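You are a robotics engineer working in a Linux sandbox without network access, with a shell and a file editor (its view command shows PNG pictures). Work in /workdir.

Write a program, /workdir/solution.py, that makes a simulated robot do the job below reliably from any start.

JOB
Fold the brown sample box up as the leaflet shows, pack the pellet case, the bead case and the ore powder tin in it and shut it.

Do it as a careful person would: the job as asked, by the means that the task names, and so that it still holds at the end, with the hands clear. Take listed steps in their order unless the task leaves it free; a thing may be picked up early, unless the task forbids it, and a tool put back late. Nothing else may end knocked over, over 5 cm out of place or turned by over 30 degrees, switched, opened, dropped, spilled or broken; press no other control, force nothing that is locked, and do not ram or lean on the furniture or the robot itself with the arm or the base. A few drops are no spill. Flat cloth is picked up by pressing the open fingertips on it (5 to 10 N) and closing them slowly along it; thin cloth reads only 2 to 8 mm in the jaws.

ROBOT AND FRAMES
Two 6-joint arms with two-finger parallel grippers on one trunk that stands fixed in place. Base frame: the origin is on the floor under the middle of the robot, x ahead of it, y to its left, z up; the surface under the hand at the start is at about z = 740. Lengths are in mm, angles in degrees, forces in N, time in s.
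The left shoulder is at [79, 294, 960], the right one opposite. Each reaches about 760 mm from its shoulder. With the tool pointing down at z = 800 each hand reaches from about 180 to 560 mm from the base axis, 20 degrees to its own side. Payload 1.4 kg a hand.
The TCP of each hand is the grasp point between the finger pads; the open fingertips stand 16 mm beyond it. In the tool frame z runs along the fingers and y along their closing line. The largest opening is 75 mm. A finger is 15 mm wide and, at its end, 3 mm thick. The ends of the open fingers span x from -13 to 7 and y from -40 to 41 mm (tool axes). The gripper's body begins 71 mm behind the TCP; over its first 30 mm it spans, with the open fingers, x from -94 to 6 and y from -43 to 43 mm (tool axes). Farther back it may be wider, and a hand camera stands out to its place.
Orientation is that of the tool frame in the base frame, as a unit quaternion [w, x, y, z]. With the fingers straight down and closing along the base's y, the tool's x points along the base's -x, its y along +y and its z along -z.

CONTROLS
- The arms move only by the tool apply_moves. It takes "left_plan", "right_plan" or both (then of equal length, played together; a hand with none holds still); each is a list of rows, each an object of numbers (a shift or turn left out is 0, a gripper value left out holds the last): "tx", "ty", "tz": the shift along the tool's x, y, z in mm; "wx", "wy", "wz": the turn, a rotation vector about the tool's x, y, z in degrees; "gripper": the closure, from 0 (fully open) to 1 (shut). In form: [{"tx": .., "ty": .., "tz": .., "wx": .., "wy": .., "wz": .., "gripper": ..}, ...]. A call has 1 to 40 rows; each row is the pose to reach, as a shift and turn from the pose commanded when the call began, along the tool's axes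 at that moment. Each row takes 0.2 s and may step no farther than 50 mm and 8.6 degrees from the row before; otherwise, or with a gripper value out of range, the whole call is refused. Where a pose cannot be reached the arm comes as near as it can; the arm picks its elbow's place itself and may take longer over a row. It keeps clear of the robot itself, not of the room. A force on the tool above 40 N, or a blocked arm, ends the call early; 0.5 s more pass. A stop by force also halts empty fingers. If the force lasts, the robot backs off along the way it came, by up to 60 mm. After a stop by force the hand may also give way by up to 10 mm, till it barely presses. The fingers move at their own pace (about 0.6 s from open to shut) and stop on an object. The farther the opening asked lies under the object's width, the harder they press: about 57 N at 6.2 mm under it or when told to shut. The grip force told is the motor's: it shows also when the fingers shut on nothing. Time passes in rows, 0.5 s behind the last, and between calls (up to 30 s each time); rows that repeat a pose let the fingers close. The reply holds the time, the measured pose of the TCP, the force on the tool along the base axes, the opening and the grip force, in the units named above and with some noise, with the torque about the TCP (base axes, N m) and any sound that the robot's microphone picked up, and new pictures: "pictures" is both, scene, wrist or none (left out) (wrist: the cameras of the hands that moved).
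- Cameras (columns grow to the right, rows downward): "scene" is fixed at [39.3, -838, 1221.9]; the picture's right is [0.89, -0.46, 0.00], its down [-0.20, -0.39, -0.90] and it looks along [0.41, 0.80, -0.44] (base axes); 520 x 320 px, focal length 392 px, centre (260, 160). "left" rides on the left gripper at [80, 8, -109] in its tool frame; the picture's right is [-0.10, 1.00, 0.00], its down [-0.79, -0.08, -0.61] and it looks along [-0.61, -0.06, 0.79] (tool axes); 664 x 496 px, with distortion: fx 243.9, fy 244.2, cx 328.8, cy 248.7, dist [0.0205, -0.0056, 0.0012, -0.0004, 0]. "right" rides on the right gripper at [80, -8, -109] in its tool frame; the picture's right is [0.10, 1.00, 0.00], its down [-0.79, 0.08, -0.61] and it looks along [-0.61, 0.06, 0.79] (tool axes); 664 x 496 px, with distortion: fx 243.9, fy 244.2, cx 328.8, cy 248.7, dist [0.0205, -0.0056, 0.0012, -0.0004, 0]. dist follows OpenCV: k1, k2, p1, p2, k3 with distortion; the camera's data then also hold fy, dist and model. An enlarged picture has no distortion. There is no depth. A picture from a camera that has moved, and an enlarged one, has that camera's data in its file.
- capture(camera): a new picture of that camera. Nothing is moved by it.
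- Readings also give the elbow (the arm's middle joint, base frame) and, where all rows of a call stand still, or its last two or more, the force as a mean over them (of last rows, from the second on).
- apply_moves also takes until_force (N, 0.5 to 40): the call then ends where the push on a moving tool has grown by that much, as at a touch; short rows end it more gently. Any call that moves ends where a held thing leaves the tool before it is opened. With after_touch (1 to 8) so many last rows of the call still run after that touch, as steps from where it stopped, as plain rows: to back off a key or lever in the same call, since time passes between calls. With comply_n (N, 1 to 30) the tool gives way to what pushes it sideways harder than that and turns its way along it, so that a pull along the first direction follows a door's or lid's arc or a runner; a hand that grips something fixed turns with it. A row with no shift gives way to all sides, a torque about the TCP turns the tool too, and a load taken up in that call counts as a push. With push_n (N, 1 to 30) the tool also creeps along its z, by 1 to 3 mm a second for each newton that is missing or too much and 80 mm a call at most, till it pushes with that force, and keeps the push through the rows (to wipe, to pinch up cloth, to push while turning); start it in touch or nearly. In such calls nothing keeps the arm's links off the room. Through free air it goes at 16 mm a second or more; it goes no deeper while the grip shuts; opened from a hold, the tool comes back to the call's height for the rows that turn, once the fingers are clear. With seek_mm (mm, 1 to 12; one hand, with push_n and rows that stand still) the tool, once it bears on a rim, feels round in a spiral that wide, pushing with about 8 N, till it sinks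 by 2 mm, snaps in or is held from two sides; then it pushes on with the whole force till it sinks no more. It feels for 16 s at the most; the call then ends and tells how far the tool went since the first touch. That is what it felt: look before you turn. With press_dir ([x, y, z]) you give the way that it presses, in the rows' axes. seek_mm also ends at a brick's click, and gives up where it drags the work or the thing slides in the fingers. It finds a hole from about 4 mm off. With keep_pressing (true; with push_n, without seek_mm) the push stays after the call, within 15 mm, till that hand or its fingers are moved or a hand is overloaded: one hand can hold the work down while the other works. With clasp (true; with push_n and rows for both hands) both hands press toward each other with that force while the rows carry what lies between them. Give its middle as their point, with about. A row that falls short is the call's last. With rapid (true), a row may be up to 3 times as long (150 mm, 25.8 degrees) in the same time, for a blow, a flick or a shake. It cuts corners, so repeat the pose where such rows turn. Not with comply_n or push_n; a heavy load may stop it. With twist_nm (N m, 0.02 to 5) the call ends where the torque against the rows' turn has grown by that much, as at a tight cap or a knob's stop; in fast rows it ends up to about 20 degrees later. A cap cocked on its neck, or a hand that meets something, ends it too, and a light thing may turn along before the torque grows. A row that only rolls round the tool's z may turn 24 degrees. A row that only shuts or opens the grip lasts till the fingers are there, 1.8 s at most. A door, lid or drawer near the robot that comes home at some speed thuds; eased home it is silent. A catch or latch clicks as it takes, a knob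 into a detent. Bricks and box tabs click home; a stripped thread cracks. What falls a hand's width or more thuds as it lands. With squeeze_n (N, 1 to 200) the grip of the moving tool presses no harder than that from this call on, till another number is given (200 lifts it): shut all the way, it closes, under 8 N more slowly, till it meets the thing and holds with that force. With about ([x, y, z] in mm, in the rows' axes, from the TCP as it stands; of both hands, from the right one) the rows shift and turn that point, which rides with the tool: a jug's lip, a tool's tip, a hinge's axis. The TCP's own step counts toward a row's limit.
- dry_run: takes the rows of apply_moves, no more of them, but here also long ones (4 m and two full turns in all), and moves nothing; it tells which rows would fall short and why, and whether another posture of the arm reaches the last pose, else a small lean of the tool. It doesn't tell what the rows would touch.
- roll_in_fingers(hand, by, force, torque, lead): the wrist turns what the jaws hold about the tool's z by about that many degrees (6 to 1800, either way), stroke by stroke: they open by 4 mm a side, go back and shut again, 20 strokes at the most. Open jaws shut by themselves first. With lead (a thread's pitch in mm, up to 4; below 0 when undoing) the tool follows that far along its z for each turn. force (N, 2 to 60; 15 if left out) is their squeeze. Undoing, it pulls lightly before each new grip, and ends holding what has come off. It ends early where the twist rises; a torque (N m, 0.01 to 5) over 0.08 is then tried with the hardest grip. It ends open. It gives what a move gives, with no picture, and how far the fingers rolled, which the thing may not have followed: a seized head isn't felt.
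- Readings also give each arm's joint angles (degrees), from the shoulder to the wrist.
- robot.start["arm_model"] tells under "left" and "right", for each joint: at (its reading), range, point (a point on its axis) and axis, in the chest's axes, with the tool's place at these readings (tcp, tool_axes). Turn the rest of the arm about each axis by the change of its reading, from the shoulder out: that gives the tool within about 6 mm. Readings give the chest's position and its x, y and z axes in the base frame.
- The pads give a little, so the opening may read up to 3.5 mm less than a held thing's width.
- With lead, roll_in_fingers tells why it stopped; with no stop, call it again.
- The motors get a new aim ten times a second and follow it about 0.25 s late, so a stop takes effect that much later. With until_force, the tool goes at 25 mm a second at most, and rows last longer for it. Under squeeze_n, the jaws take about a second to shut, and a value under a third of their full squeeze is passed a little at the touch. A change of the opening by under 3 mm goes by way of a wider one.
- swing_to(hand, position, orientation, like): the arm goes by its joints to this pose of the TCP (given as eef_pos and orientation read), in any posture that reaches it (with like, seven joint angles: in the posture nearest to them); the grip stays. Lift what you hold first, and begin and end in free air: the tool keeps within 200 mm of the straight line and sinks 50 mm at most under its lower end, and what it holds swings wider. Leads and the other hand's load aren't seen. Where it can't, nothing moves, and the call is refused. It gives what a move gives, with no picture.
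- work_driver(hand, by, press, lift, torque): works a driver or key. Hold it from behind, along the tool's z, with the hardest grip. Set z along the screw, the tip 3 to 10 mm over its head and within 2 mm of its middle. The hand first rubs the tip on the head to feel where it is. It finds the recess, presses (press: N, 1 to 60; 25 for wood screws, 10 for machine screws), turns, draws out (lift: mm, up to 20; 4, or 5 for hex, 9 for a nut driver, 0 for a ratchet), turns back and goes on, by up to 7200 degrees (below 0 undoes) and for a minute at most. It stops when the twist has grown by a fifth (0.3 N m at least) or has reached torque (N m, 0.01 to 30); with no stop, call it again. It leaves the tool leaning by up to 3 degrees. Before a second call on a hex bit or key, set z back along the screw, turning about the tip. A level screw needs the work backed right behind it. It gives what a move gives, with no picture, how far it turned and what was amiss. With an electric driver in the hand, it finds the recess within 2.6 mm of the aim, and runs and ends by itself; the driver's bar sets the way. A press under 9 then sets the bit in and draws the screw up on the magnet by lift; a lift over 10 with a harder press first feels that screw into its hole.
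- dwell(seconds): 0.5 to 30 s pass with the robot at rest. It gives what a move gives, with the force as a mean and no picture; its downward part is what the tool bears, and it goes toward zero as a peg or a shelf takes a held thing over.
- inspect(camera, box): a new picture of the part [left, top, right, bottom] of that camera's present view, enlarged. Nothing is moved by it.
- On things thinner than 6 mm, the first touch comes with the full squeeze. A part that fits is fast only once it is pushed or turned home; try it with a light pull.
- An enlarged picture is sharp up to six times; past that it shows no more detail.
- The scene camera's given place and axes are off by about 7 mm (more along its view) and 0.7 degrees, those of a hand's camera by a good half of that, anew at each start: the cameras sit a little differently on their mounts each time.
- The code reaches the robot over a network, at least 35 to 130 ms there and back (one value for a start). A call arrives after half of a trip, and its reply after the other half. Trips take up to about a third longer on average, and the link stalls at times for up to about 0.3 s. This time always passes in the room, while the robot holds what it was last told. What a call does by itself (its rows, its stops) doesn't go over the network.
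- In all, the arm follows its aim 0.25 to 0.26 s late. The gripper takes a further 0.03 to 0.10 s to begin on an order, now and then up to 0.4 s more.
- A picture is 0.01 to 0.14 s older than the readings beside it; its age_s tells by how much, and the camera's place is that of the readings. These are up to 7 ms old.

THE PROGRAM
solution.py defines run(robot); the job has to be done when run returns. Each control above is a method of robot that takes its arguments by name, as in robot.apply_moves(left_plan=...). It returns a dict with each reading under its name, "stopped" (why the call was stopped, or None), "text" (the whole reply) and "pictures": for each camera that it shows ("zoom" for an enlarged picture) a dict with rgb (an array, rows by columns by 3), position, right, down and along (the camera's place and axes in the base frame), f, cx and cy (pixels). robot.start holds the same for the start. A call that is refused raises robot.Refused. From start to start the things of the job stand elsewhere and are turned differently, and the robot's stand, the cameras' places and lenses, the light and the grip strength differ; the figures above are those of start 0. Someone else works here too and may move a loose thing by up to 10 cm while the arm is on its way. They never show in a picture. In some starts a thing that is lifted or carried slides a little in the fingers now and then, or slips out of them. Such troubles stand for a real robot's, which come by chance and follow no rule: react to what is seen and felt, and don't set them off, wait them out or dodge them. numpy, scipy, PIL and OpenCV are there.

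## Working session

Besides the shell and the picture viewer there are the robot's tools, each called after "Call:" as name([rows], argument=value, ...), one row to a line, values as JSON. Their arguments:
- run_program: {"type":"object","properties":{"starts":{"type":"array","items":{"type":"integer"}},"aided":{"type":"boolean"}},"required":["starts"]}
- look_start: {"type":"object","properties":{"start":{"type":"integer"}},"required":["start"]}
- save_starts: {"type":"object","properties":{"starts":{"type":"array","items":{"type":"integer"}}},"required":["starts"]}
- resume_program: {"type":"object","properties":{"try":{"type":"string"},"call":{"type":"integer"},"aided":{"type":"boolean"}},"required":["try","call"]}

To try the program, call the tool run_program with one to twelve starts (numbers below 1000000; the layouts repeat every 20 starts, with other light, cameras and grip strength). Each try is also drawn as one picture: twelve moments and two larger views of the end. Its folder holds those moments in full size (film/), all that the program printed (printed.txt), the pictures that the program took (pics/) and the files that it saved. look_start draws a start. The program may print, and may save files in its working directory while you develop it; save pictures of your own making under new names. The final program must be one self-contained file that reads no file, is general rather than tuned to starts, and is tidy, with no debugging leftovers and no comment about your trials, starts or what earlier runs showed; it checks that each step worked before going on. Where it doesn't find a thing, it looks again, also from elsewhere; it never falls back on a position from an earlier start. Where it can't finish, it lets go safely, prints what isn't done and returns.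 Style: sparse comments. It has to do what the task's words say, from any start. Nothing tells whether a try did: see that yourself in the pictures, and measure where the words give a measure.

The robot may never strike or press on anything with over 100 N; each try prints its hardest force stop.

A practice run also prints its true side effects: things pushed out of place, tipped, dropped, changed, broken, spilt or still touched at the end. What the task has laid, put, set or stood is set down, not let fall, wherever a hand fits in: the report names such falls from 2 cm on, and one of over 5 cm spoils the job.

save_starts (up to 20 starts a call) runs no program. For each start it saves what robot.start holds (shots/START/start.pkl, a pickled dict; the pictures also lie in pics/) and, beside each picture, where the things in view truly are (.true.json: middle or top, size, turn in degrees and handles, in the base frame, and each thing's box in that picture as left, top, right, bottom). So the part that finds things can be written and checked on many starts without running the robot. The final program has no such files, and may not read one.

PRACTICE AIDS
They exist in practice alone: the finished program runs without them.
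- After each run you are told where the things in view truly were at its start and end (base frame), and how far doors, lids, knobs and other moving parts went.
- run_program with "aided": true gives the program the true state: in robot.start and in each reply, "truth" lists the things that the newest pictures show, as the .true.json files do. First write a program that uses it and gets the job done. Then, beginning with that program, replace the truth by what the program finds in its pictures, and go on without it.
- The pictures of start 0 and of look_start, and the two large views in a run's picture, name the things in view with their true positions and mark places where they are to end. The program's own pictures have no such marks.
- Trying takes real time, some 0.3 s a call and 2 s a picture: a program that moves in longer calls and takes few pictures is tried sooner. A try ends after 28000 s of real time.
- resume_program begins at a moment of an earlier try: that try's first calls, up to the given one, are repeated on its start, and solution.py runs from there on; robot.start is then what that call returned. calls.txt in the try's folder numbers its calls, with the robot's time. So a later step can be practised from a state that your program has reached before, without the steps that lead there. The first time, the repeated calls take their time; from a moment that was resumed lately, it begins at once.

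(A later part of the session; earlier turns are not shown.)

```bash
cd /workdir && ls -la . src exp tools
```

```text
.:
total 96
drwxr-xr-x 10 agent agent  4096 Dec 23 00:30 .
drwxr-xr-x 22 root  root   4096 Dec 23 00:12 ..
drwxr-xr-x  2 agent agent  4096 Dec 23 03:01 __pycache__
drwxr-xr-x  2 agent agent  4096 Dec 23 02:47 exp
drwxr-xr-x  2 agent agent  4096 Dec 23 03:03 pics
drwxr-xr-x 41 agent agent  4096 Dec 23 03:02 runs
drwxr-xr-x 22 agent agent  4096 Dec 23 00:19 shots
-rw-r--r--  1 agent agent 48607 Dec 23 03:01 solution.py
drwxr-xr-x  2 agent agent  4096 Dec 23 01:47 src
drwxr-xr-x  3 agent agent  4096 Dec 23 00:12 start0
drwxr-xr-x  2 agent agent  4096 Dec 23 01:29 tools

exp:
total 92
drwxr-xr-x  2 agent agent 4096 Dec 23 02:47 .
drwxr-xr-x 10 agent agent 4096 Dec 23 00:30 ..
-rw-r--r--  1 agent agent 4026 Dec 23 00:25 base0.py
-rw-r--r--  1 agent agent 6445 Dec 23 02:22 dev.py
-rw-r--r--  1 agent agent 1285 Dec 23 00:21 e1.py
-rw-r--r--  1 agent agent 1521 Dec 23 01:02 e10.py
-rw-r--r--  1 agent agent 2454 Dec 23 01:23 e11.py
-rw-r--r--  1 agent agent 1226 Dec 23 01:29 e12.py
-rw-r--r--  1 agent agent 4344 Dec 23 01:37 e13.py
-rw-r--r--  1 agent agent  695 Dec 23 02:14 e14.py
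-rw-r--r--  1 agent agent  336 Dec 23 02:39 e15.py
-rw-r--r--  1 agent agent  810 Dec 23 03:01 e16.py
-rw-r--r--  1 agent agent 2048 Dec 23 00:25 e2.py
-rw-r--r--  1 agent agent 2230 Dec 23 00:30 e3.py
-rw-r--r--  1 agent agent 1283 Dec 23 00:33 e4.py
-rw-r--r--  1 agent agent 1211 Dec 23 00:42 e5.py
-rw-r--r--  1 agent agent 2034 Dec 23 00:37 e6.py
-rw-r--r--  1 agent agent 2895 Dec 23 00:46 e7.py
-rw-r--r--  1 agent agent 1004 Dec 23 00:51 e8.py
-rw-r--r--  1 agent agent 1814 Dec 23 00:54 e9.py
-rw-r--r--  1 agent agent 3175 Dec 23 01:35 p1.py

src:
total 60
drwxr-xr-x  2 agent agent  4096 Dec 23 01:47 .
drwxr-xr-x 10 agent agent  4096 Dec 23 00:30 ..
-rw-r--r--  1 agent agent  3463 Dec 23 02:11 a_geom.py
-rw-r--r--  1 agent agent  1974 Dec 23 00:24 b_view.py
-rw-r--r--  1 agent agent 10886 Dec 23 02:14 c_arm.py
-rw-r--r--  1 agent agent  2355 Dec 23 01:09 cb_box.py
-rw-r--r--  1 agent agent  8885 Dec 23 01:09 d_calib.py
-rw-r--r--  1 agent agent  1577 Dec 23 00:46 e_job.py
-rw-r--r--  1 agent agent 12212 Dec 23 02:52 f_fold.py

tools:
total 72
drwxr-xr-x  2 agent agent 4096 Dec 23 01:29 .
drwxr-xr-x 10 agent agent 4096 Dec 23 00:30 ..
-rw-r--r--  1 agent agent  771 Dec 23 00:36 lib.py
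-rwxr-xr-x  1 agent agent  118 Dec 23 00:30 mk.sh
-rw-r--r--  1 agent agent  468 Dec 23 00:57 mont.py
-rwxr-xr-x  1 agent agent  278 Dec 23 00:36 out.sh
-rw-r--r--  1 agent agent 2608 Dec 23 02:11 pre.py
-rw-r--r--  1 agent agent  888 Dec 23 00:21 t1.py
-rw-r--r--  1 agent agent 1115 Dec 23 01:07 t10.py
-rw-r--r--  1 agent agent  513 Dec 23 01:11 t11.py
-rw-r--r--  1 agent agent  757 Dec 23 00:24 t2.py
-rw-r--r--  1 agent agent 4018 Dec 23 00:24 t3.py
-rw-r--r--  1 agent agent 2254 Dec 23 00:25 t4.py
-rw-r--r--  1 agent agent 1578 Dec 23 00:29 t5.py
-rw-r--r--  1 agent agent 2858 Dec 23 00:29 t6.py
-rw-r--r--  1 agent agent 1261 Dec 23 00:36 t7.py
-rw-r--r--  1 agent agent  572 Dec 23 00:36 t8.py
-rw-r--r--  1 agent agent 1039 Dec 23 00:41 t9.py
```

```bash
cd /workdir && cat src/a_geom.py src/b_view.py src/c_arm.py src/cb_box.py
```

```text
import re

import numpy as np
import cv2
from scipy.spatial.transform import Rotation
from scipy.optimize import least_squares
from scipy import ndimage

HANDS = ("left", "right")
X, Y, Z = np.eye(3)


def vec(*values):
    return np.array(values, float)


def unit(v):
    v = np.asarray(v, float)
    return v / np.linalg.norm(v)


def turn(vector):
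    return cv2.Rodrigues(np.asarray(vector, float))[0]


def about(axis, degrees):
    return turn(unit(axis) * np.radians(degrees))


def turn_of(R):
    return Rotation.from_matrix(R).as_rotvec()


def pose(R=np.eye(3), p=(0, 0, 0)):
    T = np.eye(4)
    T[:3, :3], T[:3, 3] = R, p
    return T


def inverse(T):
    return pose(T[:3, :3].T, -T[:3, :3].T @ T[:3, 3])


def apply(T, points):
    return np.asarray(points, float) @ T[:3, :3].T + T[:3, 3]


def hinge(point, axis, degrees):
    R = about(axis, degrees)
    return pose(R, np.asarray(point, float) - R @ point)


def blend(A, B, s):
    R = A[:3, :3] @ turn(s * turn_of(A[:3, :3].T @ B[:3, :3]))
    return pose(R, A[:3, 3] + s * (B[:3, 3] - A[:3, 3]))


def apart(A, B):
    return np.linalg.norm(A[:3, 3] - B[:3, 3]), np.degrees(np.linalg.norm(turn_of(A[:3, :3].T @ B[:3, :3])))


def read_pose(reply, hand):
    w, x, y, z = reply[hand + "_orientation"]
    return pose(Rotation.from_quat([x, y, z, w]).as_matrix(), reply[hand + "_eef_pos"])


def read_joints(reply, hand):
    return np.delete(np.array(reply[hand + "_joint angles"], float), 2)


class Chain:
    """Kinematics of one arm; joint angles in degrees."""

    def __init__(self, start, hand):
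        model = start["arm_model"][hand]
        chest = np.array(start["chest position"], float)
        self.at, self.limits, self.points, self.axes = (
            np.delete(np.array(model[key], float), 2, axis=0) for key in ("at", "range", "point", "axis"))
        self.points += chest
        self.axes /= np.linalg.norm(self.axes, axis=1)[:, None]
        self.tool = pose(Rotation.from_matrix(np.array(model["tool_axes"]).T).as_matrix(), model["tcp"] + chest)

    def forward(self, q):
        R, p = np.eye(3), np.zeros(3)
        points, axes = np.empty((6, 3)), np.empty((6, 3))
        for i, angle in enumerate(np.radians(q - self.at)):
            points[i], axes[i] = R @ self.points[i] + p, R @ self.axes[i]
            R = R @ turn(self.axes[i] * angle)
            p = points[i] - R @ self.points[i]
        return pose(R, p) @ self.tool, points, axes

    def jacobian(self, q):
        T, points, axes = self.forward(q)
        return T, np.vstack([np.cross(axes, T[:3, 3] - points).T, axes.T])

    def solve(self, goal, q, offset=0.0):
        """Joint angles for the goal, and the miss; at a joint's limit, the position counts more than the posture."""
        low, high = self.limits.T + offset + [[1.5], [-1.5]]
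        q, weight = np.clip(q, low, high), vec(1, 1, 1, 60, 60, 60)
        for _ in range(40):
            T, J = self.jacobian(q)
            miss = weight * np.r_[goal[:3, 3] - T[:3, 3], turn_of(goal[:3, :3] @ T[:3, :3].T)]
            J = J * weight[:, None]
            for _ in range(2):
                step = np.degrees(np.linalg.solve(J.T @ J + 25 * np.eye(6), J.T @ miss))
                J[:, ((q <= low) & (step < 0)) | ((q >= high) & (step > 0))] = 0
            if np.abs(step).max() < 0.003:
                break
            q = np.clip(q + step * min(1, 25 / np.abs(step).max()), low, high)
        return q, np.linalg.norm(miss)


class View:
    """A picture with its lens and the place that the readings give for its camera."""

    def __init__(self, picture):
        self.rgb = np.asarray(picture["rgb"], np.uint8)
        self.f = vec(picture["f"], picture.get("fy", picture["f"]))
        self.centre = vec(picture["cx"], picture["cy"]) - 0.5
        self.dist = np.array(picture.get("dist", np.zeros(5)), float)
        axes = np.column_stack([picture[key] for key in ("right", "down", "along")])
        self.pose = pose(Rotation.from_matrix(axes).as_matrix(), picture["position"])

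    def pixels(self, points):
        """Pixels of points given in the camera's frame."""
        xy = np.clip(points[..., :2] / np.maximum(points[..., 2:], 1.0), -2, 2)
        x, y = xy[..., 0], xy[..., 1]
        k1, k2, p1, p2 = self.dist[:4]
        r2 = np.minimum(x * x + y * y, 3.5)
        gain = 1 + k1 * r2 + k2 * r2 * r2
        bent = np.stack([x * gain + 2 * p1 * x * y + p2 * (r2 + 2 * x * x),
                         y * gain + p1 * (r2 + 2 * y * y) + 2 * p2 * x * y], -1)
        return np.where(points[..., 2:] > 1.0, bent * self.f + self.centre, -1e3)

    def project(self, points, camera=None):
        return self.pixels(apply(inverse(self.pose if camera is None else camera), points))

    def rays(self, pixels):
        K = np.array([[self.f[0], 0, self.centre[0]], [0, self.f[1], self.centre[1]], [0, 0, 1]])
        xy = cv2.undistortPoints(np.asarray(pixels, float).reshape(-1, 1, 2), K, self.dist).reshape(-1, 2)
        return np.column_stack([xy, np.ones(len(xy))])

    def on_level(self, pixels, height, camera=None):
        camera = self.pose if camera is None else camera
        rays = self.rays(pixels) @ camera[:3, :3].T
        return camera[:3, 3] + rays * (height - camera[2, 3]) / rays[:, 2:]

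    def inside(self, pixels, margin=0):
        height, width = self.rgb.shape[:2]
        return ((pixels >= margin) & (pixels <= vec(width, height) - 1 - margin)).all(-1)


TABLE = 740.0
OPEN = 75.0
TIP = pose(p=(0, 0, 16))
MOUNT = {"left": pose(turn(np.radians((-28.45, -31.38, 91.78))), (80.0, 7.85, -109.3)),
         "right": pose(turn(np.radians((-30.57, -27.73, 81.11))), (80.2, -7.85, -109.7))}
STIFFNESS = np.radians(vec(80, 80, 80, 10, 10, 10))  # N m per degree
FRICTION = vec(0.28, 0.8, 0.6, 0.5, 0.5, 0.45)  # degrees by which a joint trails its command
ERROR_SPREAD = np.array([
    (1.0, 1.0, 1.0, 2.5, 2.5, 2.5),  # joint zeros
    (2.5, 2.5, 5.0, 0.3, 0.3, 0.3),  # camera mount
    (3.0, 3.0, 3.0, 0.8, 0.8, 0.01),  # arm base
    (0.01, 0.08, 0.2, 0.4, 0.4, 0.01),  # sag per N m
    (0.1, 0.03, 0.03, 0.05, 0.1, 0.1),  # backlash
    (1.0, 1.0, 1.0, 1.0, 1.0, 0.5)])  # gain in percent
ERROR_MEAN = np.zeros((6, 6))
ERROR_MEAN[3] = (0, 0.08, 0.2, 0.4, 0.4, 0)
ERROR_MEAN[4] = (0.1, 0, 0, 0, 0.03, 0.05)

# Balls (x, y, z, radius) that cover one finger and the rest of the hand, in the tool frame.
FINGER_BALLS = np.array([(3, 0, 13, 3), (-3, 0, 13, 3), (2, 1, 4, 4), (-10, 1, 4, 4), (2, 2, -6, 4), (-19, 1, -6, 4),
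                         (0, 4, -18, 6), (-15, 4, -18, 5), (-29, 2, -18, 4), (-2, 8, -32, 8), (-22, 7, -32, 7),
                         (-42, 4, -32, 6), (-5, 13, -49, 11), (-30, 12, -50, 11), (-60, 8, -48, 9), (-88, 8, -56, 9)], float)
HAND_BALLS = np.array([(x, y, -72, 15) for x in (-9, -34, -58, -83) for y in (-27, 0, 27)]
                      + [(-44, 0, z, 31) for z in (-100, -130, -160)] + [(-85, 0, -98, 16)]
                      + [(x, 0, -122, 7) for x in (0, 20, 40, 60)] + [(88, 0, -120, 24)], float)


def nudge(x):
    return pose(turn(np.radians(x[3:6])), x[:3])


class Way:
    """A waypoint: the fingertips' pose, the opening, and the force (N) and moment (N m) to exert there."""

    def __init__(self, T, width=None, force=(0, 0, 0), moment=(0, 0, 0)):
        self.T, self.width, self.force, self.moment = T, width, vec(*force), vec(*moment)

    def toward(self, other, s):
        return Way(blend(self.T, other.T, s), self.width if other.width is None else other.width,
                   self.force + s * (other.force - self.force), self.moment + s * (other.moment - self.moment))


class OutOfReach(Exception):
    pass


class Stopped(Exception):
    pass


class Arm:
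    """One arm: where its fingertips truly are, and what to command so that they get somewhere."""

    def __init__(self, start, hand):
        self.hand = hand
        self.chain = Chain(start, hand)
        self.errors = ERROR_MEAN.copy()
        self.sent = self.wanted = self.chain.at.copy()
        self.heading = np.zeros(6)
        self.read(start)
        self.way = Way(self.tip(), self.width)

    def read(self, reply):
        self.q = read_joints(reply, self.hand)
        self.width = reply[self.hand + "_width"]
        self.grip_force = reply[self.hand + "_grasp_force"]

    def weight_torque(self, q):
        T, points, axes = self.chain.forward(q)
        centres = np.array([points[0], (points[1] + points[2]) / 2, (points[2] + points[3]) / 2,
                            (points[3] + points[4]) / 2, points[5], apply(T, (-44, 0, -90))])
        weights = 0.00981 * vec(0, 1.4, 1.0, 0.45, 0.35, 0.6)
        beyond = np.triu(np.ones((6, 6))) * weights
        levers = beyond @ centres - beyond.sum(1)[:, None] * points
        return axes[:, 1] * levers[:, 0] - axes[:, 0] * levers[:, 1]

    def bend(self, q, heading, errors):
        middle = vec(20, 40, 80, 50, 90, 0)
        return errors[0] + errors[3] * self.weight_torque(q) - errors[4] * heading + errors[5] * (q - middle) / 100

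    def stand(self, errors):
        shoulder = pose(p=self.chain.points[0])
        return shoulder @ nudge(errors[2]) @ inverse(shoulder)

    def tool(self, q, heading, errors):
        return self.stand(errors) @ self.chain.forward(q + self.bend(q, heading, errors))[0]

    def tip(self):
        lag = self.sent - self.q
        load = STIFFNESS * (lag - np.clip(lag, -FRICTION, FRICTION))
        return self.tool(self.q - self.errors[3] * load / 2, self.heading, self.errors) @ TIP

    def mount(self, errors=None):
        return MOUNT[self.hand] @ nudge((self.errors if errors is None else errors)[1])

    def camera(self):
        return self.tip() @ inverse(TIP) @ self.mount()

    def joints_for(self, T, near):
        goal = inverse(self.stand(self.errors)) @ T @ inverse(TIP)
        bend = self.bend(near, np.zeros(6), self.errors)
        links, miss = self.chain.solve(goal, near + bend, bend)
        return links - self.bend(links - bend, np.zeros(6), self.errors), miss

    def balls(self, q, width):
        """Centres and radii of balls that cover the hand and forearm."""
        T, points, axes = self.chain.forward(q)
        finger = FINGER_BALLS + (0, width / 2, 0, 0)
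        hand = np.vstack([finger, finger * (1, -1, 1, 1), HAND_BALLS])
        roll = apply(T, (-44, 0, -166))
        forearm = points[3] + np.linspace(0, 1, 8)[:, None] * (points[2] - points[3])
        centres = np.vstack([apply(T, hand[:, :3]), roll + 1.4 * (points[4] - roll), forearm])
        return centres, np.r_[hand[:, 3], 35, np.full(8, 38)]

    def push(self):
        """The force that the fingertips exert, from how far the joints lag behind their command."""
        T, points, axes = self.chain.forward(self.q)
        levers = np.cross(axes, (T @ TIP)[:3, 3] - points) / 1000
        lag = self.sent - self.q
        return np.linalg.lstsq(levers / (STIFFNESS * FRICTION)[:, None], lag / FRICTION, rcond=None)[0]

    def command(self, q, way):
        """Joint command that brings the motors to q against friction and the force."""
        self.heading = np.clip(self.heading + (q - self.wanted) / 0.15, -1, 1)
        self.wanted = q
        T, points, axes = self.chain.forward(q)
        torque = np.cross(axes, (T @ TIP)[:3, 3] - points) @ way.force / 1000 + axes @ way.moment
        lead = torque * (1 / STIFFNESS + self.errors[3] / 2)
        lead /= max(1, np.abs(lead).max() / 9.5, abs(lead[1:4].sum()) / 17)  # more would count as a blocked arm
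        low, high = self.chain.limits.T
        command = np.clip(q + FRICTION * self.heading + lead, low + 0.5, high - 0.5)
        shift, angle = apart(self.chain.forward(self.sent)[0], self.chain.forward(command)[0])
        return self.sent + (command - self.sent) / max(1, shift / 46, angle / 8)

    def halt(self):
        """After a stop the robot takes the measured pose as its command."""
        self.sent = self.wanted = self.q
        self.way = Way(self.tip(), self.way.width)


class Body:
    """Both arms, moved by the true poses of their fingertips."""

    def __init__(self, robot):
        self.robot = robot
        self.arms = {hand: Arm(robot.start, hand) for hand in HANDS}
        self.heard = ""

    def take(self, reply):
        for arm in self.arms.values():
            arm.read(reply)
        self.heard += reply["text"]
        return reply

    def play(self, rows, **options):
        """rows: for each hand a list of (joint angles, waypoint)."""
        count = max(map(len, rows.values()))
        rows = {hand: some + some[-1:] * (count - len(some)) for hand, some in rows.items()}
        first = 0
        while first < count:
            plans = {}
            for hand, some in rows.items():
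                arm = self.arms[hand]
                origin = inverse(arm.chain.forward(arm.sent)[0])
                plans[hand + "_plan"] = []
                for q, way in some[first:first + 40]:
                    arm.sent, arm.way = arm.command(q, way), way
                    step = origin @ arm.chain.forward(arm.sent)[0]
                    values = *step[:3, 3], *np.degrees(turn_of(step[:3, :3])), np.clip(1 - way.width / OPEN, 0, 1)
                    plans[hand + "_plan"].append(dict(zip(("tx", "ty", "tz", "wx", "wy", "wz", "gripper"), map(float, values))))
            reply = self.take(self.robot.apply_moves(**plans, **options))
            if reply["stopped"] or "as far as" in reply["text"]:
                for hand in rows:
                    self.arms[hand].halt()
                if "left the tool" not in (reply["stopped"] or ""):
                    raise Stopped("an arm was held up")
                first += int(re.search(r"\d+", reply["stopped"])[0])
            else:
                first += 40
        return reply

    def move(self, speed=60, hold=0, **options):
        """Straight moves through the waypoints given as left= and right=, in step with each other."""
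        paths = {hand: options.pop(hand) for hand in HANDS if hand in options}
        paths = {hand: path if isinstance(path, list) else [path] for hand, path in paths.items()}
        rows = {hand: [(self.arms[hand].wanted, self.arms[hand].way)] for hand in paths}
        for k in range(max(map(len, paths.values()))):
            legs = {hand: (rows[hand][-1][1], path[min(k, len(path) - 1)]) for hand, path in paths.items()}
            count = 1
            for a, b in legs.values():
                shift, angle = apart(a.T, b.T)
                count = max(count, shift / (0.2 * speed), angle / min(5, 0.1 * speed), np.linalg.norm(a.force - b.force) / 3)
            count = int(np.ceil(count))
            for hand, (a, b) in legs.items():
                for s in np.arange(1, count + 1) / count:
                    way = a.toward(b, s)
                    q, miss = self.arms[hand].joints_for(way.T, rows[hand][-1][0])
                    if miss > 9:
                        raise OutOfReach(f"the {hand} hand cannot reach {way.T[:3, 3].round()} {q}")
                    rows[hand].append((q, way))
        return self.play({hand: some[1:] + some[-1:] * hold for hand, some in rows.items()}, **options)

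    def swing(self, **goals):
        """Moves through free air, joint by joint, easing in and out."""
        rows = {}
        for hand, way in goals.items():
            arm = self.arms[hand]
            q, miss = min((arm.joints_for(way.T, np.r_[arm.wanted[:5], roll]) for roll in (-80, 0, 80)), key=lambda r: r[1])
            if miss > 9:
                raise OutOfReach(f"the {hand} hand cannot reach {way.T[:3, 3].round()} {q}")
            way = Way(way.T, arm.way.width if way.width is None else way.width)
            poses = [arm.chain.forward(arm.wanted + s * (q - arm.wanted))[0] for s in np.linspace(0, 1, 9)]
            shift, angle = 8 * np.max([apart(a, b) for a, b in zip(poses, poses[1:])], axis=0)
            count = int(max(shift / 21, angle / 4)) + 3
            eased = (1 - np.cos(np.pi * np.arange(1, count + 1) / count)) / 2
            rows[hand] = [(arm.wanted + s * (q - arm.wanted), way) for s in eased]
        return self.play(rows)

    def look(self, camera):
        view = View(self.robot.capture(camera=camera)["pictures"][camera])
        if camera in HANDS:
            view.pose = self.arms[camera].camera()
        return view


CARD = 2.9
# The box frame: origin under the floor's middle, x away from the robot, y toward the front wall.
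# For each panel of the flat blank: its parent, a point of its crease, the way outward from there, its corners.
PANELS = {
    "floor": (None, (0, 0), (1, 0), [(84.4, -89.3), (84.4, 89.3), (-84.4, 89.3), (-84.4, -89.3)]),
    "front": ("floor", (0, 89.3), (0, 1), [(86, 89.3), (86, 142.6), (-86, 142.6), (-86, 89.3)]),
    "top": ("front", (0, 142.6), (0, 1), [(81, 142.6), (81, 148.6), (-81, 148.6), (-81, 142.6)]),
    "inner": ("top", (0, 148.6), (0, 1), [(80.9, 148.6), (78.1, 199.2), (-78.1, 199.2), (-80.9, 148.6)]),
    "back": ("floor", (0, -89.3), (0, -1), [(-86, -89.3), (-86, -142.7), (86, -142.7), (86, -89.3)]),
    "lid": ("back", (0, -142.7), (0, -1), [(-78.6, -142.7), (-78.6, -310), (78.6, -310), (78.6, -142.7)]),
    "flap": ("lid", (0, -310), (0, -1), [(-74.2, -310), (-62.8, -353.5), (62.8, -353.5), (74.2, -310)])}
SIDES = {"far": 1, "near": -1}
ENDS = {"front": 1, "back": -1}
for side, u in SIDES.items():
    PANELS[side + " side"] = ("floor", (u * 84.4, 0), (u, 0),
                              (vec((84.4, -85.5), (136.5, -85.5), (136.5, 85.5), (84.4, 85.5)) * (u, 1))[::u])
    PANELS[side + " wing"] = ("lid", (u * 78.6, -241), (u, 0),
                              (vec((78.6, -302.8), (124, -284.8), (124, -197.5), (118.1, -185), (109.4, -170),
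                                   (97.8, -156), (86, -149), (78.6, -149)) * (u, 1))[::u])
    for end, v in ENDS.items():
        PANELS[f"{side} {end} ear"] = (side + " side", (u * 111, v * 85.5), (0, v),
                                       (vec((134.6, 85.5), (134.6, 125.2), (124.5, 145.2), (87.5, 145.2),
                                            (87.5, 85.5)) * (u, v))[::u * v])


def flat_crease(name):
    """A crease's frame in the flat blank: x outward over the panel, y along the crease, z up."""
    _, point, outward, _ = PANELS[name]
    return pose(np.column_stack([(*outward, 0), np.cross(Z, (*outward, 0)), Z]), (*point, CARD / 2))


def folded(name, angles):
    """Takes a panel's points from the flat blank to where the folds put them."""
    parent = PANELS[name][0]
    if parent is None:
        return np.eye(4)
    crease = flat_crease(name)
    return folded(parent, angles) @ hinge(crease[:3, 3], -crease[:3, 1], angles.get(name, 0))
```

```bash
cd /workdir && cat src/e_job.py src/f_fold.py
```

```text
def aim(yaw=0.0, lean=0.0, toward=0.0):
    """Fingers down with the hand's body toward yaw, then leaning so that they point toward a heading."""
    return about(np.cross(-Z, about(Z, toward) @ X), lean) @ about(Z, yaw) @ np.diag([-1.0, 1.0, -1.0])


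class Job:
    def __init__(self, robot):
        self.body = Body(robot)
        self.arms = self.body.arms
        self.calibration = Calibration(self.arms)
        self.scene = View(robot.start["pictures"]["scene"])
        self.box = None

    def at(self, point, R, width=None, force=(0, 0, 0)):
        """A waypoint given in the box frame."""
        return Way(self.box @ pose(R, point), width, self.box[:3, :3] @ force)

    def find_blank(self):
        views = {name: View(picture) for name, picture in self.body.robot.start["pictures"].items()}
        score, self.box = search_blank(views.values())
        self.calibration.places.append(table_place(self.box))
        for hand in HANDS:
            log(score, self.calibration.add(hand, views[hand]))
        self.box = self.calibration.solve()

    def survey(self, stations):
        for goals in stations:
            self.body.swing(**goals)
            for hand in goals:
                log(self.calibration.add(hand, self.body.look(hand)))
        self.box = self.calibration.solve()

    def relocate_flat(self, hand):
        view = self.body.look(hand)
        seen = camera_over_blank(view, inverse(self.box) @ view.pose)
        T = view.pose @ inverse(seen[0])
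        self.box = on_table(table_place(T))
        log('box', table_place(T), T[2])


def cos(degrees):
    return np.cos(np.radians(degrees))


def sin(degrees):
    return np.sin(np.radians(degrees))


class Jaws:
    """Waypoints for a hand that closes across a crease, given by the place of its inner fingertip."""

    def __init__(self, job, hand, name, along=0.0, lean=0.0):
        self.frame = job.box @ flat_crease(name) @ pose(p=(0, along, -CARD / 2))
        outward = self.frame[:3, 3] - job.arms[hand].chain.points[0]
        yaw = 90 * np.sign(outward @ self.frame[:3, 1])
        self.R = aim(yaw, lean, yaw)

    def at(self, inside, height, tilt, span, width=None, press=0.0, share=1.0, pull=0.0):
        """share: 1 if the inner finger alone bears the press, 0 if both bear it alike."""
        lean = about(Y, -tilt)
        half = lean @ X * span / 2
        T = self.frame @ pose(lean @ self.R, vec(-inside, 0, height) + half)
        force = self.frame[:3, :3] @ (pull, 0, -press)
        return Way(T, width, force, np.cross(force, self.frame[:3, :3] @ half * share / 1000))


class Folder(Job):
    def go(self, hand, ways, **options):
        return self.body.move(**{hand: ways}, **options)

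    def rise(self, *hands, height=75):
        tips = {hand: self.arms[hand].way.T for hand in hands}
        self.body.move(speed=100, **{hand: [Way(T), Way(pose(p=max(0, TABLE + height - T[2, 3]) * Z) @ T)] for hand, T in tips.items()})

    def park(self, hand):
        self.body.swing(**{hand: Way(pose(aim(0), (330, 230 if hand == "left" else -470, TABLE + 150)), OPEN)})

    def slide(self, goal, spots):
        """Drags the box to the goal with fingertips pressed on it; spots: for each hand a point and a posture."""
        self.body.swing(**{hand: self.at((*point, 85), R, 0) for hand, (point, R) in spots.items()})
        paths = {}
        for hand, (point, R) in spots.items():
            first, last = (T @ pose(R, (*point, CARD)) for T in (self.box, goal))
            drag = 3.2 * unit(last[:3, 3] - first[:3, 3]) - 8 * Z
            paths[hand] = [Way(first), Way(first, force=-8 * Z), Way(first, force=drag), Way(last, force=drag), Way(last, force=-8 * Z)]
        self.body.move(**paths)
        self.rise(*spots)
        self.box = goal
        self.observe(*spots)

    def straddle(self, name, inside):
        """Sets the open right hand down across a crease, its inner finger pressing the box on the table."""
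        jaws = Jaws(self, "right", name)
        self.go("right", [jaws.at(inside, self.edge(name)[1] + 12, -2.3, 74, 74), jaws.at(inside, CARD + 5, -2.3, 74)])
        self.go("right", [jaws.at(inside, CARD, -2.3, 74), jaws.at(inside, CARD, -2.3, 74, press=14, share=0.35)], speed=15)
        return jaws

    def edge(self, name):
        """How far a panel's free edge lies outside its crease, and how high."""
        length = (np.subtract(PANELS[name][3], PANELS[name][1]) @ PANELS[name][2]).max()
        return length * cos(self.angles[name]), length * sin(self.angles[name])

    def prise(self, name):
        """Bends a panel up: its edge sticks to the outer pad while the hand tilts and the inner finger skids toward it."""
        out, up = self.edge(name)
        length, bite = np.hypot(out, up), min(up + 1, 42)
        inside = min(69 - out, 20)
        jaws = self.straddle(name, inside)

        def stage(tilt, span, press):
            spot = np.linspace(-30, length - bite, 200)  # the inner fingertip's way along the card, from the crease
            before, beyond = np.maximum(-spot, 0), np.maximum(spot, 0)
            lead = np.degrees(np.arcsin(np.minimum((before * sin(tilt) + bite) / (length - beyond), 1)))
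            k = np.abs(before * cos(tilt) + (length - beyond) * cos(lead) - span).argmin()
            turned = tilt + lead[k]
            return jaws.at(before[k] - beyond[k] * cos(turned), CARD + beyond[k] * sin(turned), tilt, span, span, press)
        self.go("right", jaws.at(inside, CARD, -2.3, inside + out, 0, press=14, share=0.35), hold=2, squeeze_n=11)
        span = self.arms["right"].width; show(self, 'right', f'closed grip {self.arms["right"].grip_force}')
        ways = [stage(tilt, span + share * (min(out, span) - span), press)
                for tilt, share, press in ((2, 0.0, 18), (12, 0.1, 19), (22, 0.3, 18), (32, 0.6, 14), (42, 0.8, 9))]
        for way in ways:
            way.width = 0
        self.go("right", ways, speed=40, squeeze_n=14); show(self, 'right', f'top grip {self.arms["right"].grip_force}')
        if bite < 19:
            return self.go("right", [jaws.at(10, CARD + 2, 42, 74, 74), jaws.at(10, CARD + 4, 42, 74), jaws.at(inside, 70, 0, 74)], speed=80)
        span = self.arms["right"].width
        bite = max(bite, min(np.sqrt(max(0, length ** 2 - (span + 4) ** 2)), 42))
        ways = [stage(42, span, 6) for span in np.linspace(span, 0, max(2, int(span / 4.5) + 1))[1:]]
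        self.go("right", ways[0])
        bent = stage(47, 0, 6)
        bent.moment -= 0.2 * jaws.frame[:3, 1]
        self.go("right", ways + [bent], speed=80, squeeze_n=200)
        show(self, 'right', f'bent grip {self.arms["right"].grip_force}'); peek(self, 'right', half=110)
        self.go("right", [stage(20, 0, 4), stage(-10, 0, 3)], speed=70)
        self.go("right", [Way(stage(-10, 0, 0).T, 40)] * 2 + [jaws.at(inside, 70, 0, 74, 74)], speed=80)

    def curl(self, name, angle):
        """Folds an upright panel over toward the inner finger, which holds the box down."""
        inside, tilt = min(68 - self.edge(name)[0], 52), 28
        jaws = self.straddle(name, inside)
        least = (inside * sin(angle) + CARD / 2) / sin(angle - tilt)
        ways = [jaws.at(inside, CARD, min(tilt, 5 * k), span, span, press=19) for k, span in enumerate(np.linspace(74, least, 13))]
        self.go("right", ways[1:], squeeze_n=50, hold=1)
        show(self, 'right', 'curled'); peek(self, 'right', half=110)
        self.go("right", ways[-3::-2] + [jaws.at(inside, CARD, 0, 74), jaws.at(inside - 10, 70, 0, 74)], speed=80)

    def stand_up(self, name, least):
        """Works a side, wing or flap until it rests at that angle or more."""
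        self.body.swing(right=Jaws(self, "right", name).at(20, 70, 0, 74, 74))
        for _ in range(7):
            self.observe("right", hinges=[name])
            if self.angles[name] >= least:
                return self.rise("right")
            try:
                if self.angles[name] < 55:
                    self.prise(name)
                else:
                    self.curl(name, 172)
            except Stopped:
                self.go("right", Way(self.arms["right"].way.T, 74), hold=2)
                self.go("right", Jaws(self, "right", name).at(20, 70, 0, 74))
        raise OutOfReach(f"the {name} does not stay up")

    def hold_side(self, hand, side, v):
        """Clamps a side between the pads and presses it on the table, the hand leaning back from the box's middle."""
        u, name = SIDES[side], side + " side"
        R = about(Y, 6 * u) @ aim(-90 * np.sign(v), 45, -90 * np.sign(v))
        self.body.swing(**{hand: self.at((u * 102, v, 75), R, 52)})
        self.go(hand, self.at((u * 102, v, 24), R), speed=80)
        self.go(hand, [self.at((u * 95, v, 24), R, 0), self.at((u * 87, v, 24), R)], hold=1, squeeze_n=200)
        self.go(hand, self.at((u * 87, v, 24), R, force=-12 * Z))
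        self.angles[name] = 84; show(self, hand, 'hold')

    def release_side(self, hand, side):
        T = self.arms[hand].way.T
        self.go(hand, [Way(T), Way(pose(p=self.box[:3, :3] @ (SIDES[side] * 14, 0, 5)) @ T, 52)], hold=1)
        self.rise(hand)

    def fold_ear(self, hand, side, end, angle):
        name, u, v = f"{side} {end} ear", SIDES[side], ENDS[end]
        R = aim(-90 * v, 42, -90 * v)

        def behind(turned, gap=5.0, up=0.0, push=0.0):
            T = folded(name, {**self.angles, name: turned})
            return self.at(apply(T, (u * 112, v * 130, CARD / 2 - gap)) + up * Z, R, 0, push * T[:3, 2])
        first = self.angles[name]
        self.go(hand, [behind(first, 18, 55), behind(first, 18)], speed=100)
        self.go(hand, [behind(turned, push=turned / 110) for turned in np.linspace(first, angle, 11)], speed=55)
        show(self, hand, name); peek(self, hand, half=130)
        self.go(hand, [behind(angle - 35), behind(angle - 70, 12), behind(angle - 70, 12, 45)], speed=80)
        self.observe(hand, hinges=[name])

    def raise_front(self):
        """The right hand tips the box so that the left can grip the inner wall, crease it and pull the front wall up by it."""
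        jaws = Jaws(self, "left", "front", along=-12, lean=16)
        held = self.arms["right"].way

        def pushing(front, top, span, push):
            inner = front + top
            out, up = 53.3 * cos(front) + 40 * cos(inner) + 2 * sin(inner), 53.3 * sin(front) + 40 * sin(inner) - 2 * cos(inner)
            return jaws.at(-out, up + CARD / 2, min(inner - 90, 0), -span, span, -push * cos(inner), pull=-push * sin(inner))
        self.body.swing(left=jaws.at(-140, 70, -45, -50, 50))
        self.body.move(left=jaws.at(-140, 13, -45, -50), right=Way(pose(p=30 * Z) @ held.T), speed=80); show(self, 'left')
        self.body.move(left=jaws.at(-95, 13, -45, -50), right=Way(pose(p=52 * Z) @ held.T)); showf(self, 'left', 1); peek(self, 'left', half=130)
        self.body.move(left=jaws.at(-86, 33, -45, -50, press=-1, pull=-1), right=Way(pose(p=25 * Z) @ held.T))
        upright = self.box @ hinge((84.4, 0, CARD / 2), Y, -6) @ inverse(self.box) @ held.T
        self.go("right", [Way(held.T), Way(upright, force=held.force)]); showf(self, 'left', 1); peek(self, 'left', half=130)
        self.go("left", [jaws.at(-93 * cos(a), 93 * sin(a), -45, -span, span, press=-1, pull=-1) for a, span in ((26, 40), (31, 30), (36, 20), (41, 10), (44, 0))], hold=2, squeeze_n=200); show(self, 'left'); peek(self, 'left', half=130)
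        self.go("left", [pushing(front, 8, 0, 1.7) for front in (50, 63, 76, 88)]); show(self, 'left'); peek(self, 'left', half=130)
        self.go("left", [pushing(90, top, min(30, top), 3.5) for top in (12, 24, 36, 48, 60, 70)]); show(self, 'left'); peek(self, 'left', half=130)
        self.go("left", [pushing(88, 55, 30, 1), pushing(65, 42, 30, 0), pushing(42, 25, 30, 0)])
        self.rise("left", height=115)
        self.observe("left")

    def roll_over(self):
        """One finger rolls the inner wall over the ears; the other holds the near side upright, then backs the front wall."""
        def at(front, rolled, u, lean, tilt, swivel, span, push, hold=0):
            top = min(rolled, 90)
            tip = apply(folded("inner", {"front": front, "top": top, "inner": rolled - top}), (u, 188, -1)) - 5 * cos(swivel) * Y
            R = about(Z, -swivel) @ about(Y, -tilt)
            force = push * vec(0, -sin(front + rolled), cos(front + rolled))
            way = self.at(tip - R @ X * span / 2, R @ aim(-90, lean, -90), span, force + hold * X)
            way.moment = self.box[:3, :3] @ np.cross(R @ X * span / 2000, force)
            return way
        first = at(35, 22, -42, 45, 15, 0, 74, 0)
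        self.body.swing(left=Way(pose(p=50 * Z) @ first.T, 74))
        self.go("left", first, speed=100)
        self.go("left", [at(45, 28, -42, 45, 20, 0, 74, 0), at(68, 38, -42, 36, 23, 0, 74, 1.5), at(90, 52, -42, 26, 23, 0, 74, 2.5), at(90, 64, -42, 22, 24, 0, 74, 3)], speed=80); showf(self, 'left', 1); peek(self, 'left', half=150)
        for stage in ((90, 72, -28, 18, 26, 0, 64, 3.2, 3), (90, 88, -28, 12, 16, 0, 60, 3.5, 2.5), (90, 108, -28, 6, 4, 0, 60, 4.5, 2.5), (90, 122, -30, 4, 0, 8, 74, 4.5), (90, 126, -30, 2, 0, 45, 74, 4.5), (90, 130, -30, 0, 0, 80, 60, 4.5), (90, 140, -30, 0, 0, 80, 36, 4), (90, 160, -30, 0, 0, 80, 23, 0)):
            self.go("left", at(*stage), speed=70)
            showf(self, 'left', 1); peek(self, 'left', half=150)
        way = at(90, 172, -30, 0, 0, 80, 14, 0)
        for n in (15, 25, 40, 200):
            self.go("left", Way(pose(p=4 * Z) @ way.T, 0), hold=3, squeeze_n=n); showf(self, 'left', 1, tag=self.arms['left'].grip_force); peek(self, 'left', half=150)
        self.go("left", Way(way.T, 40), hold=1)
        self.rise("left", height=100)
        self.observe("left")
```

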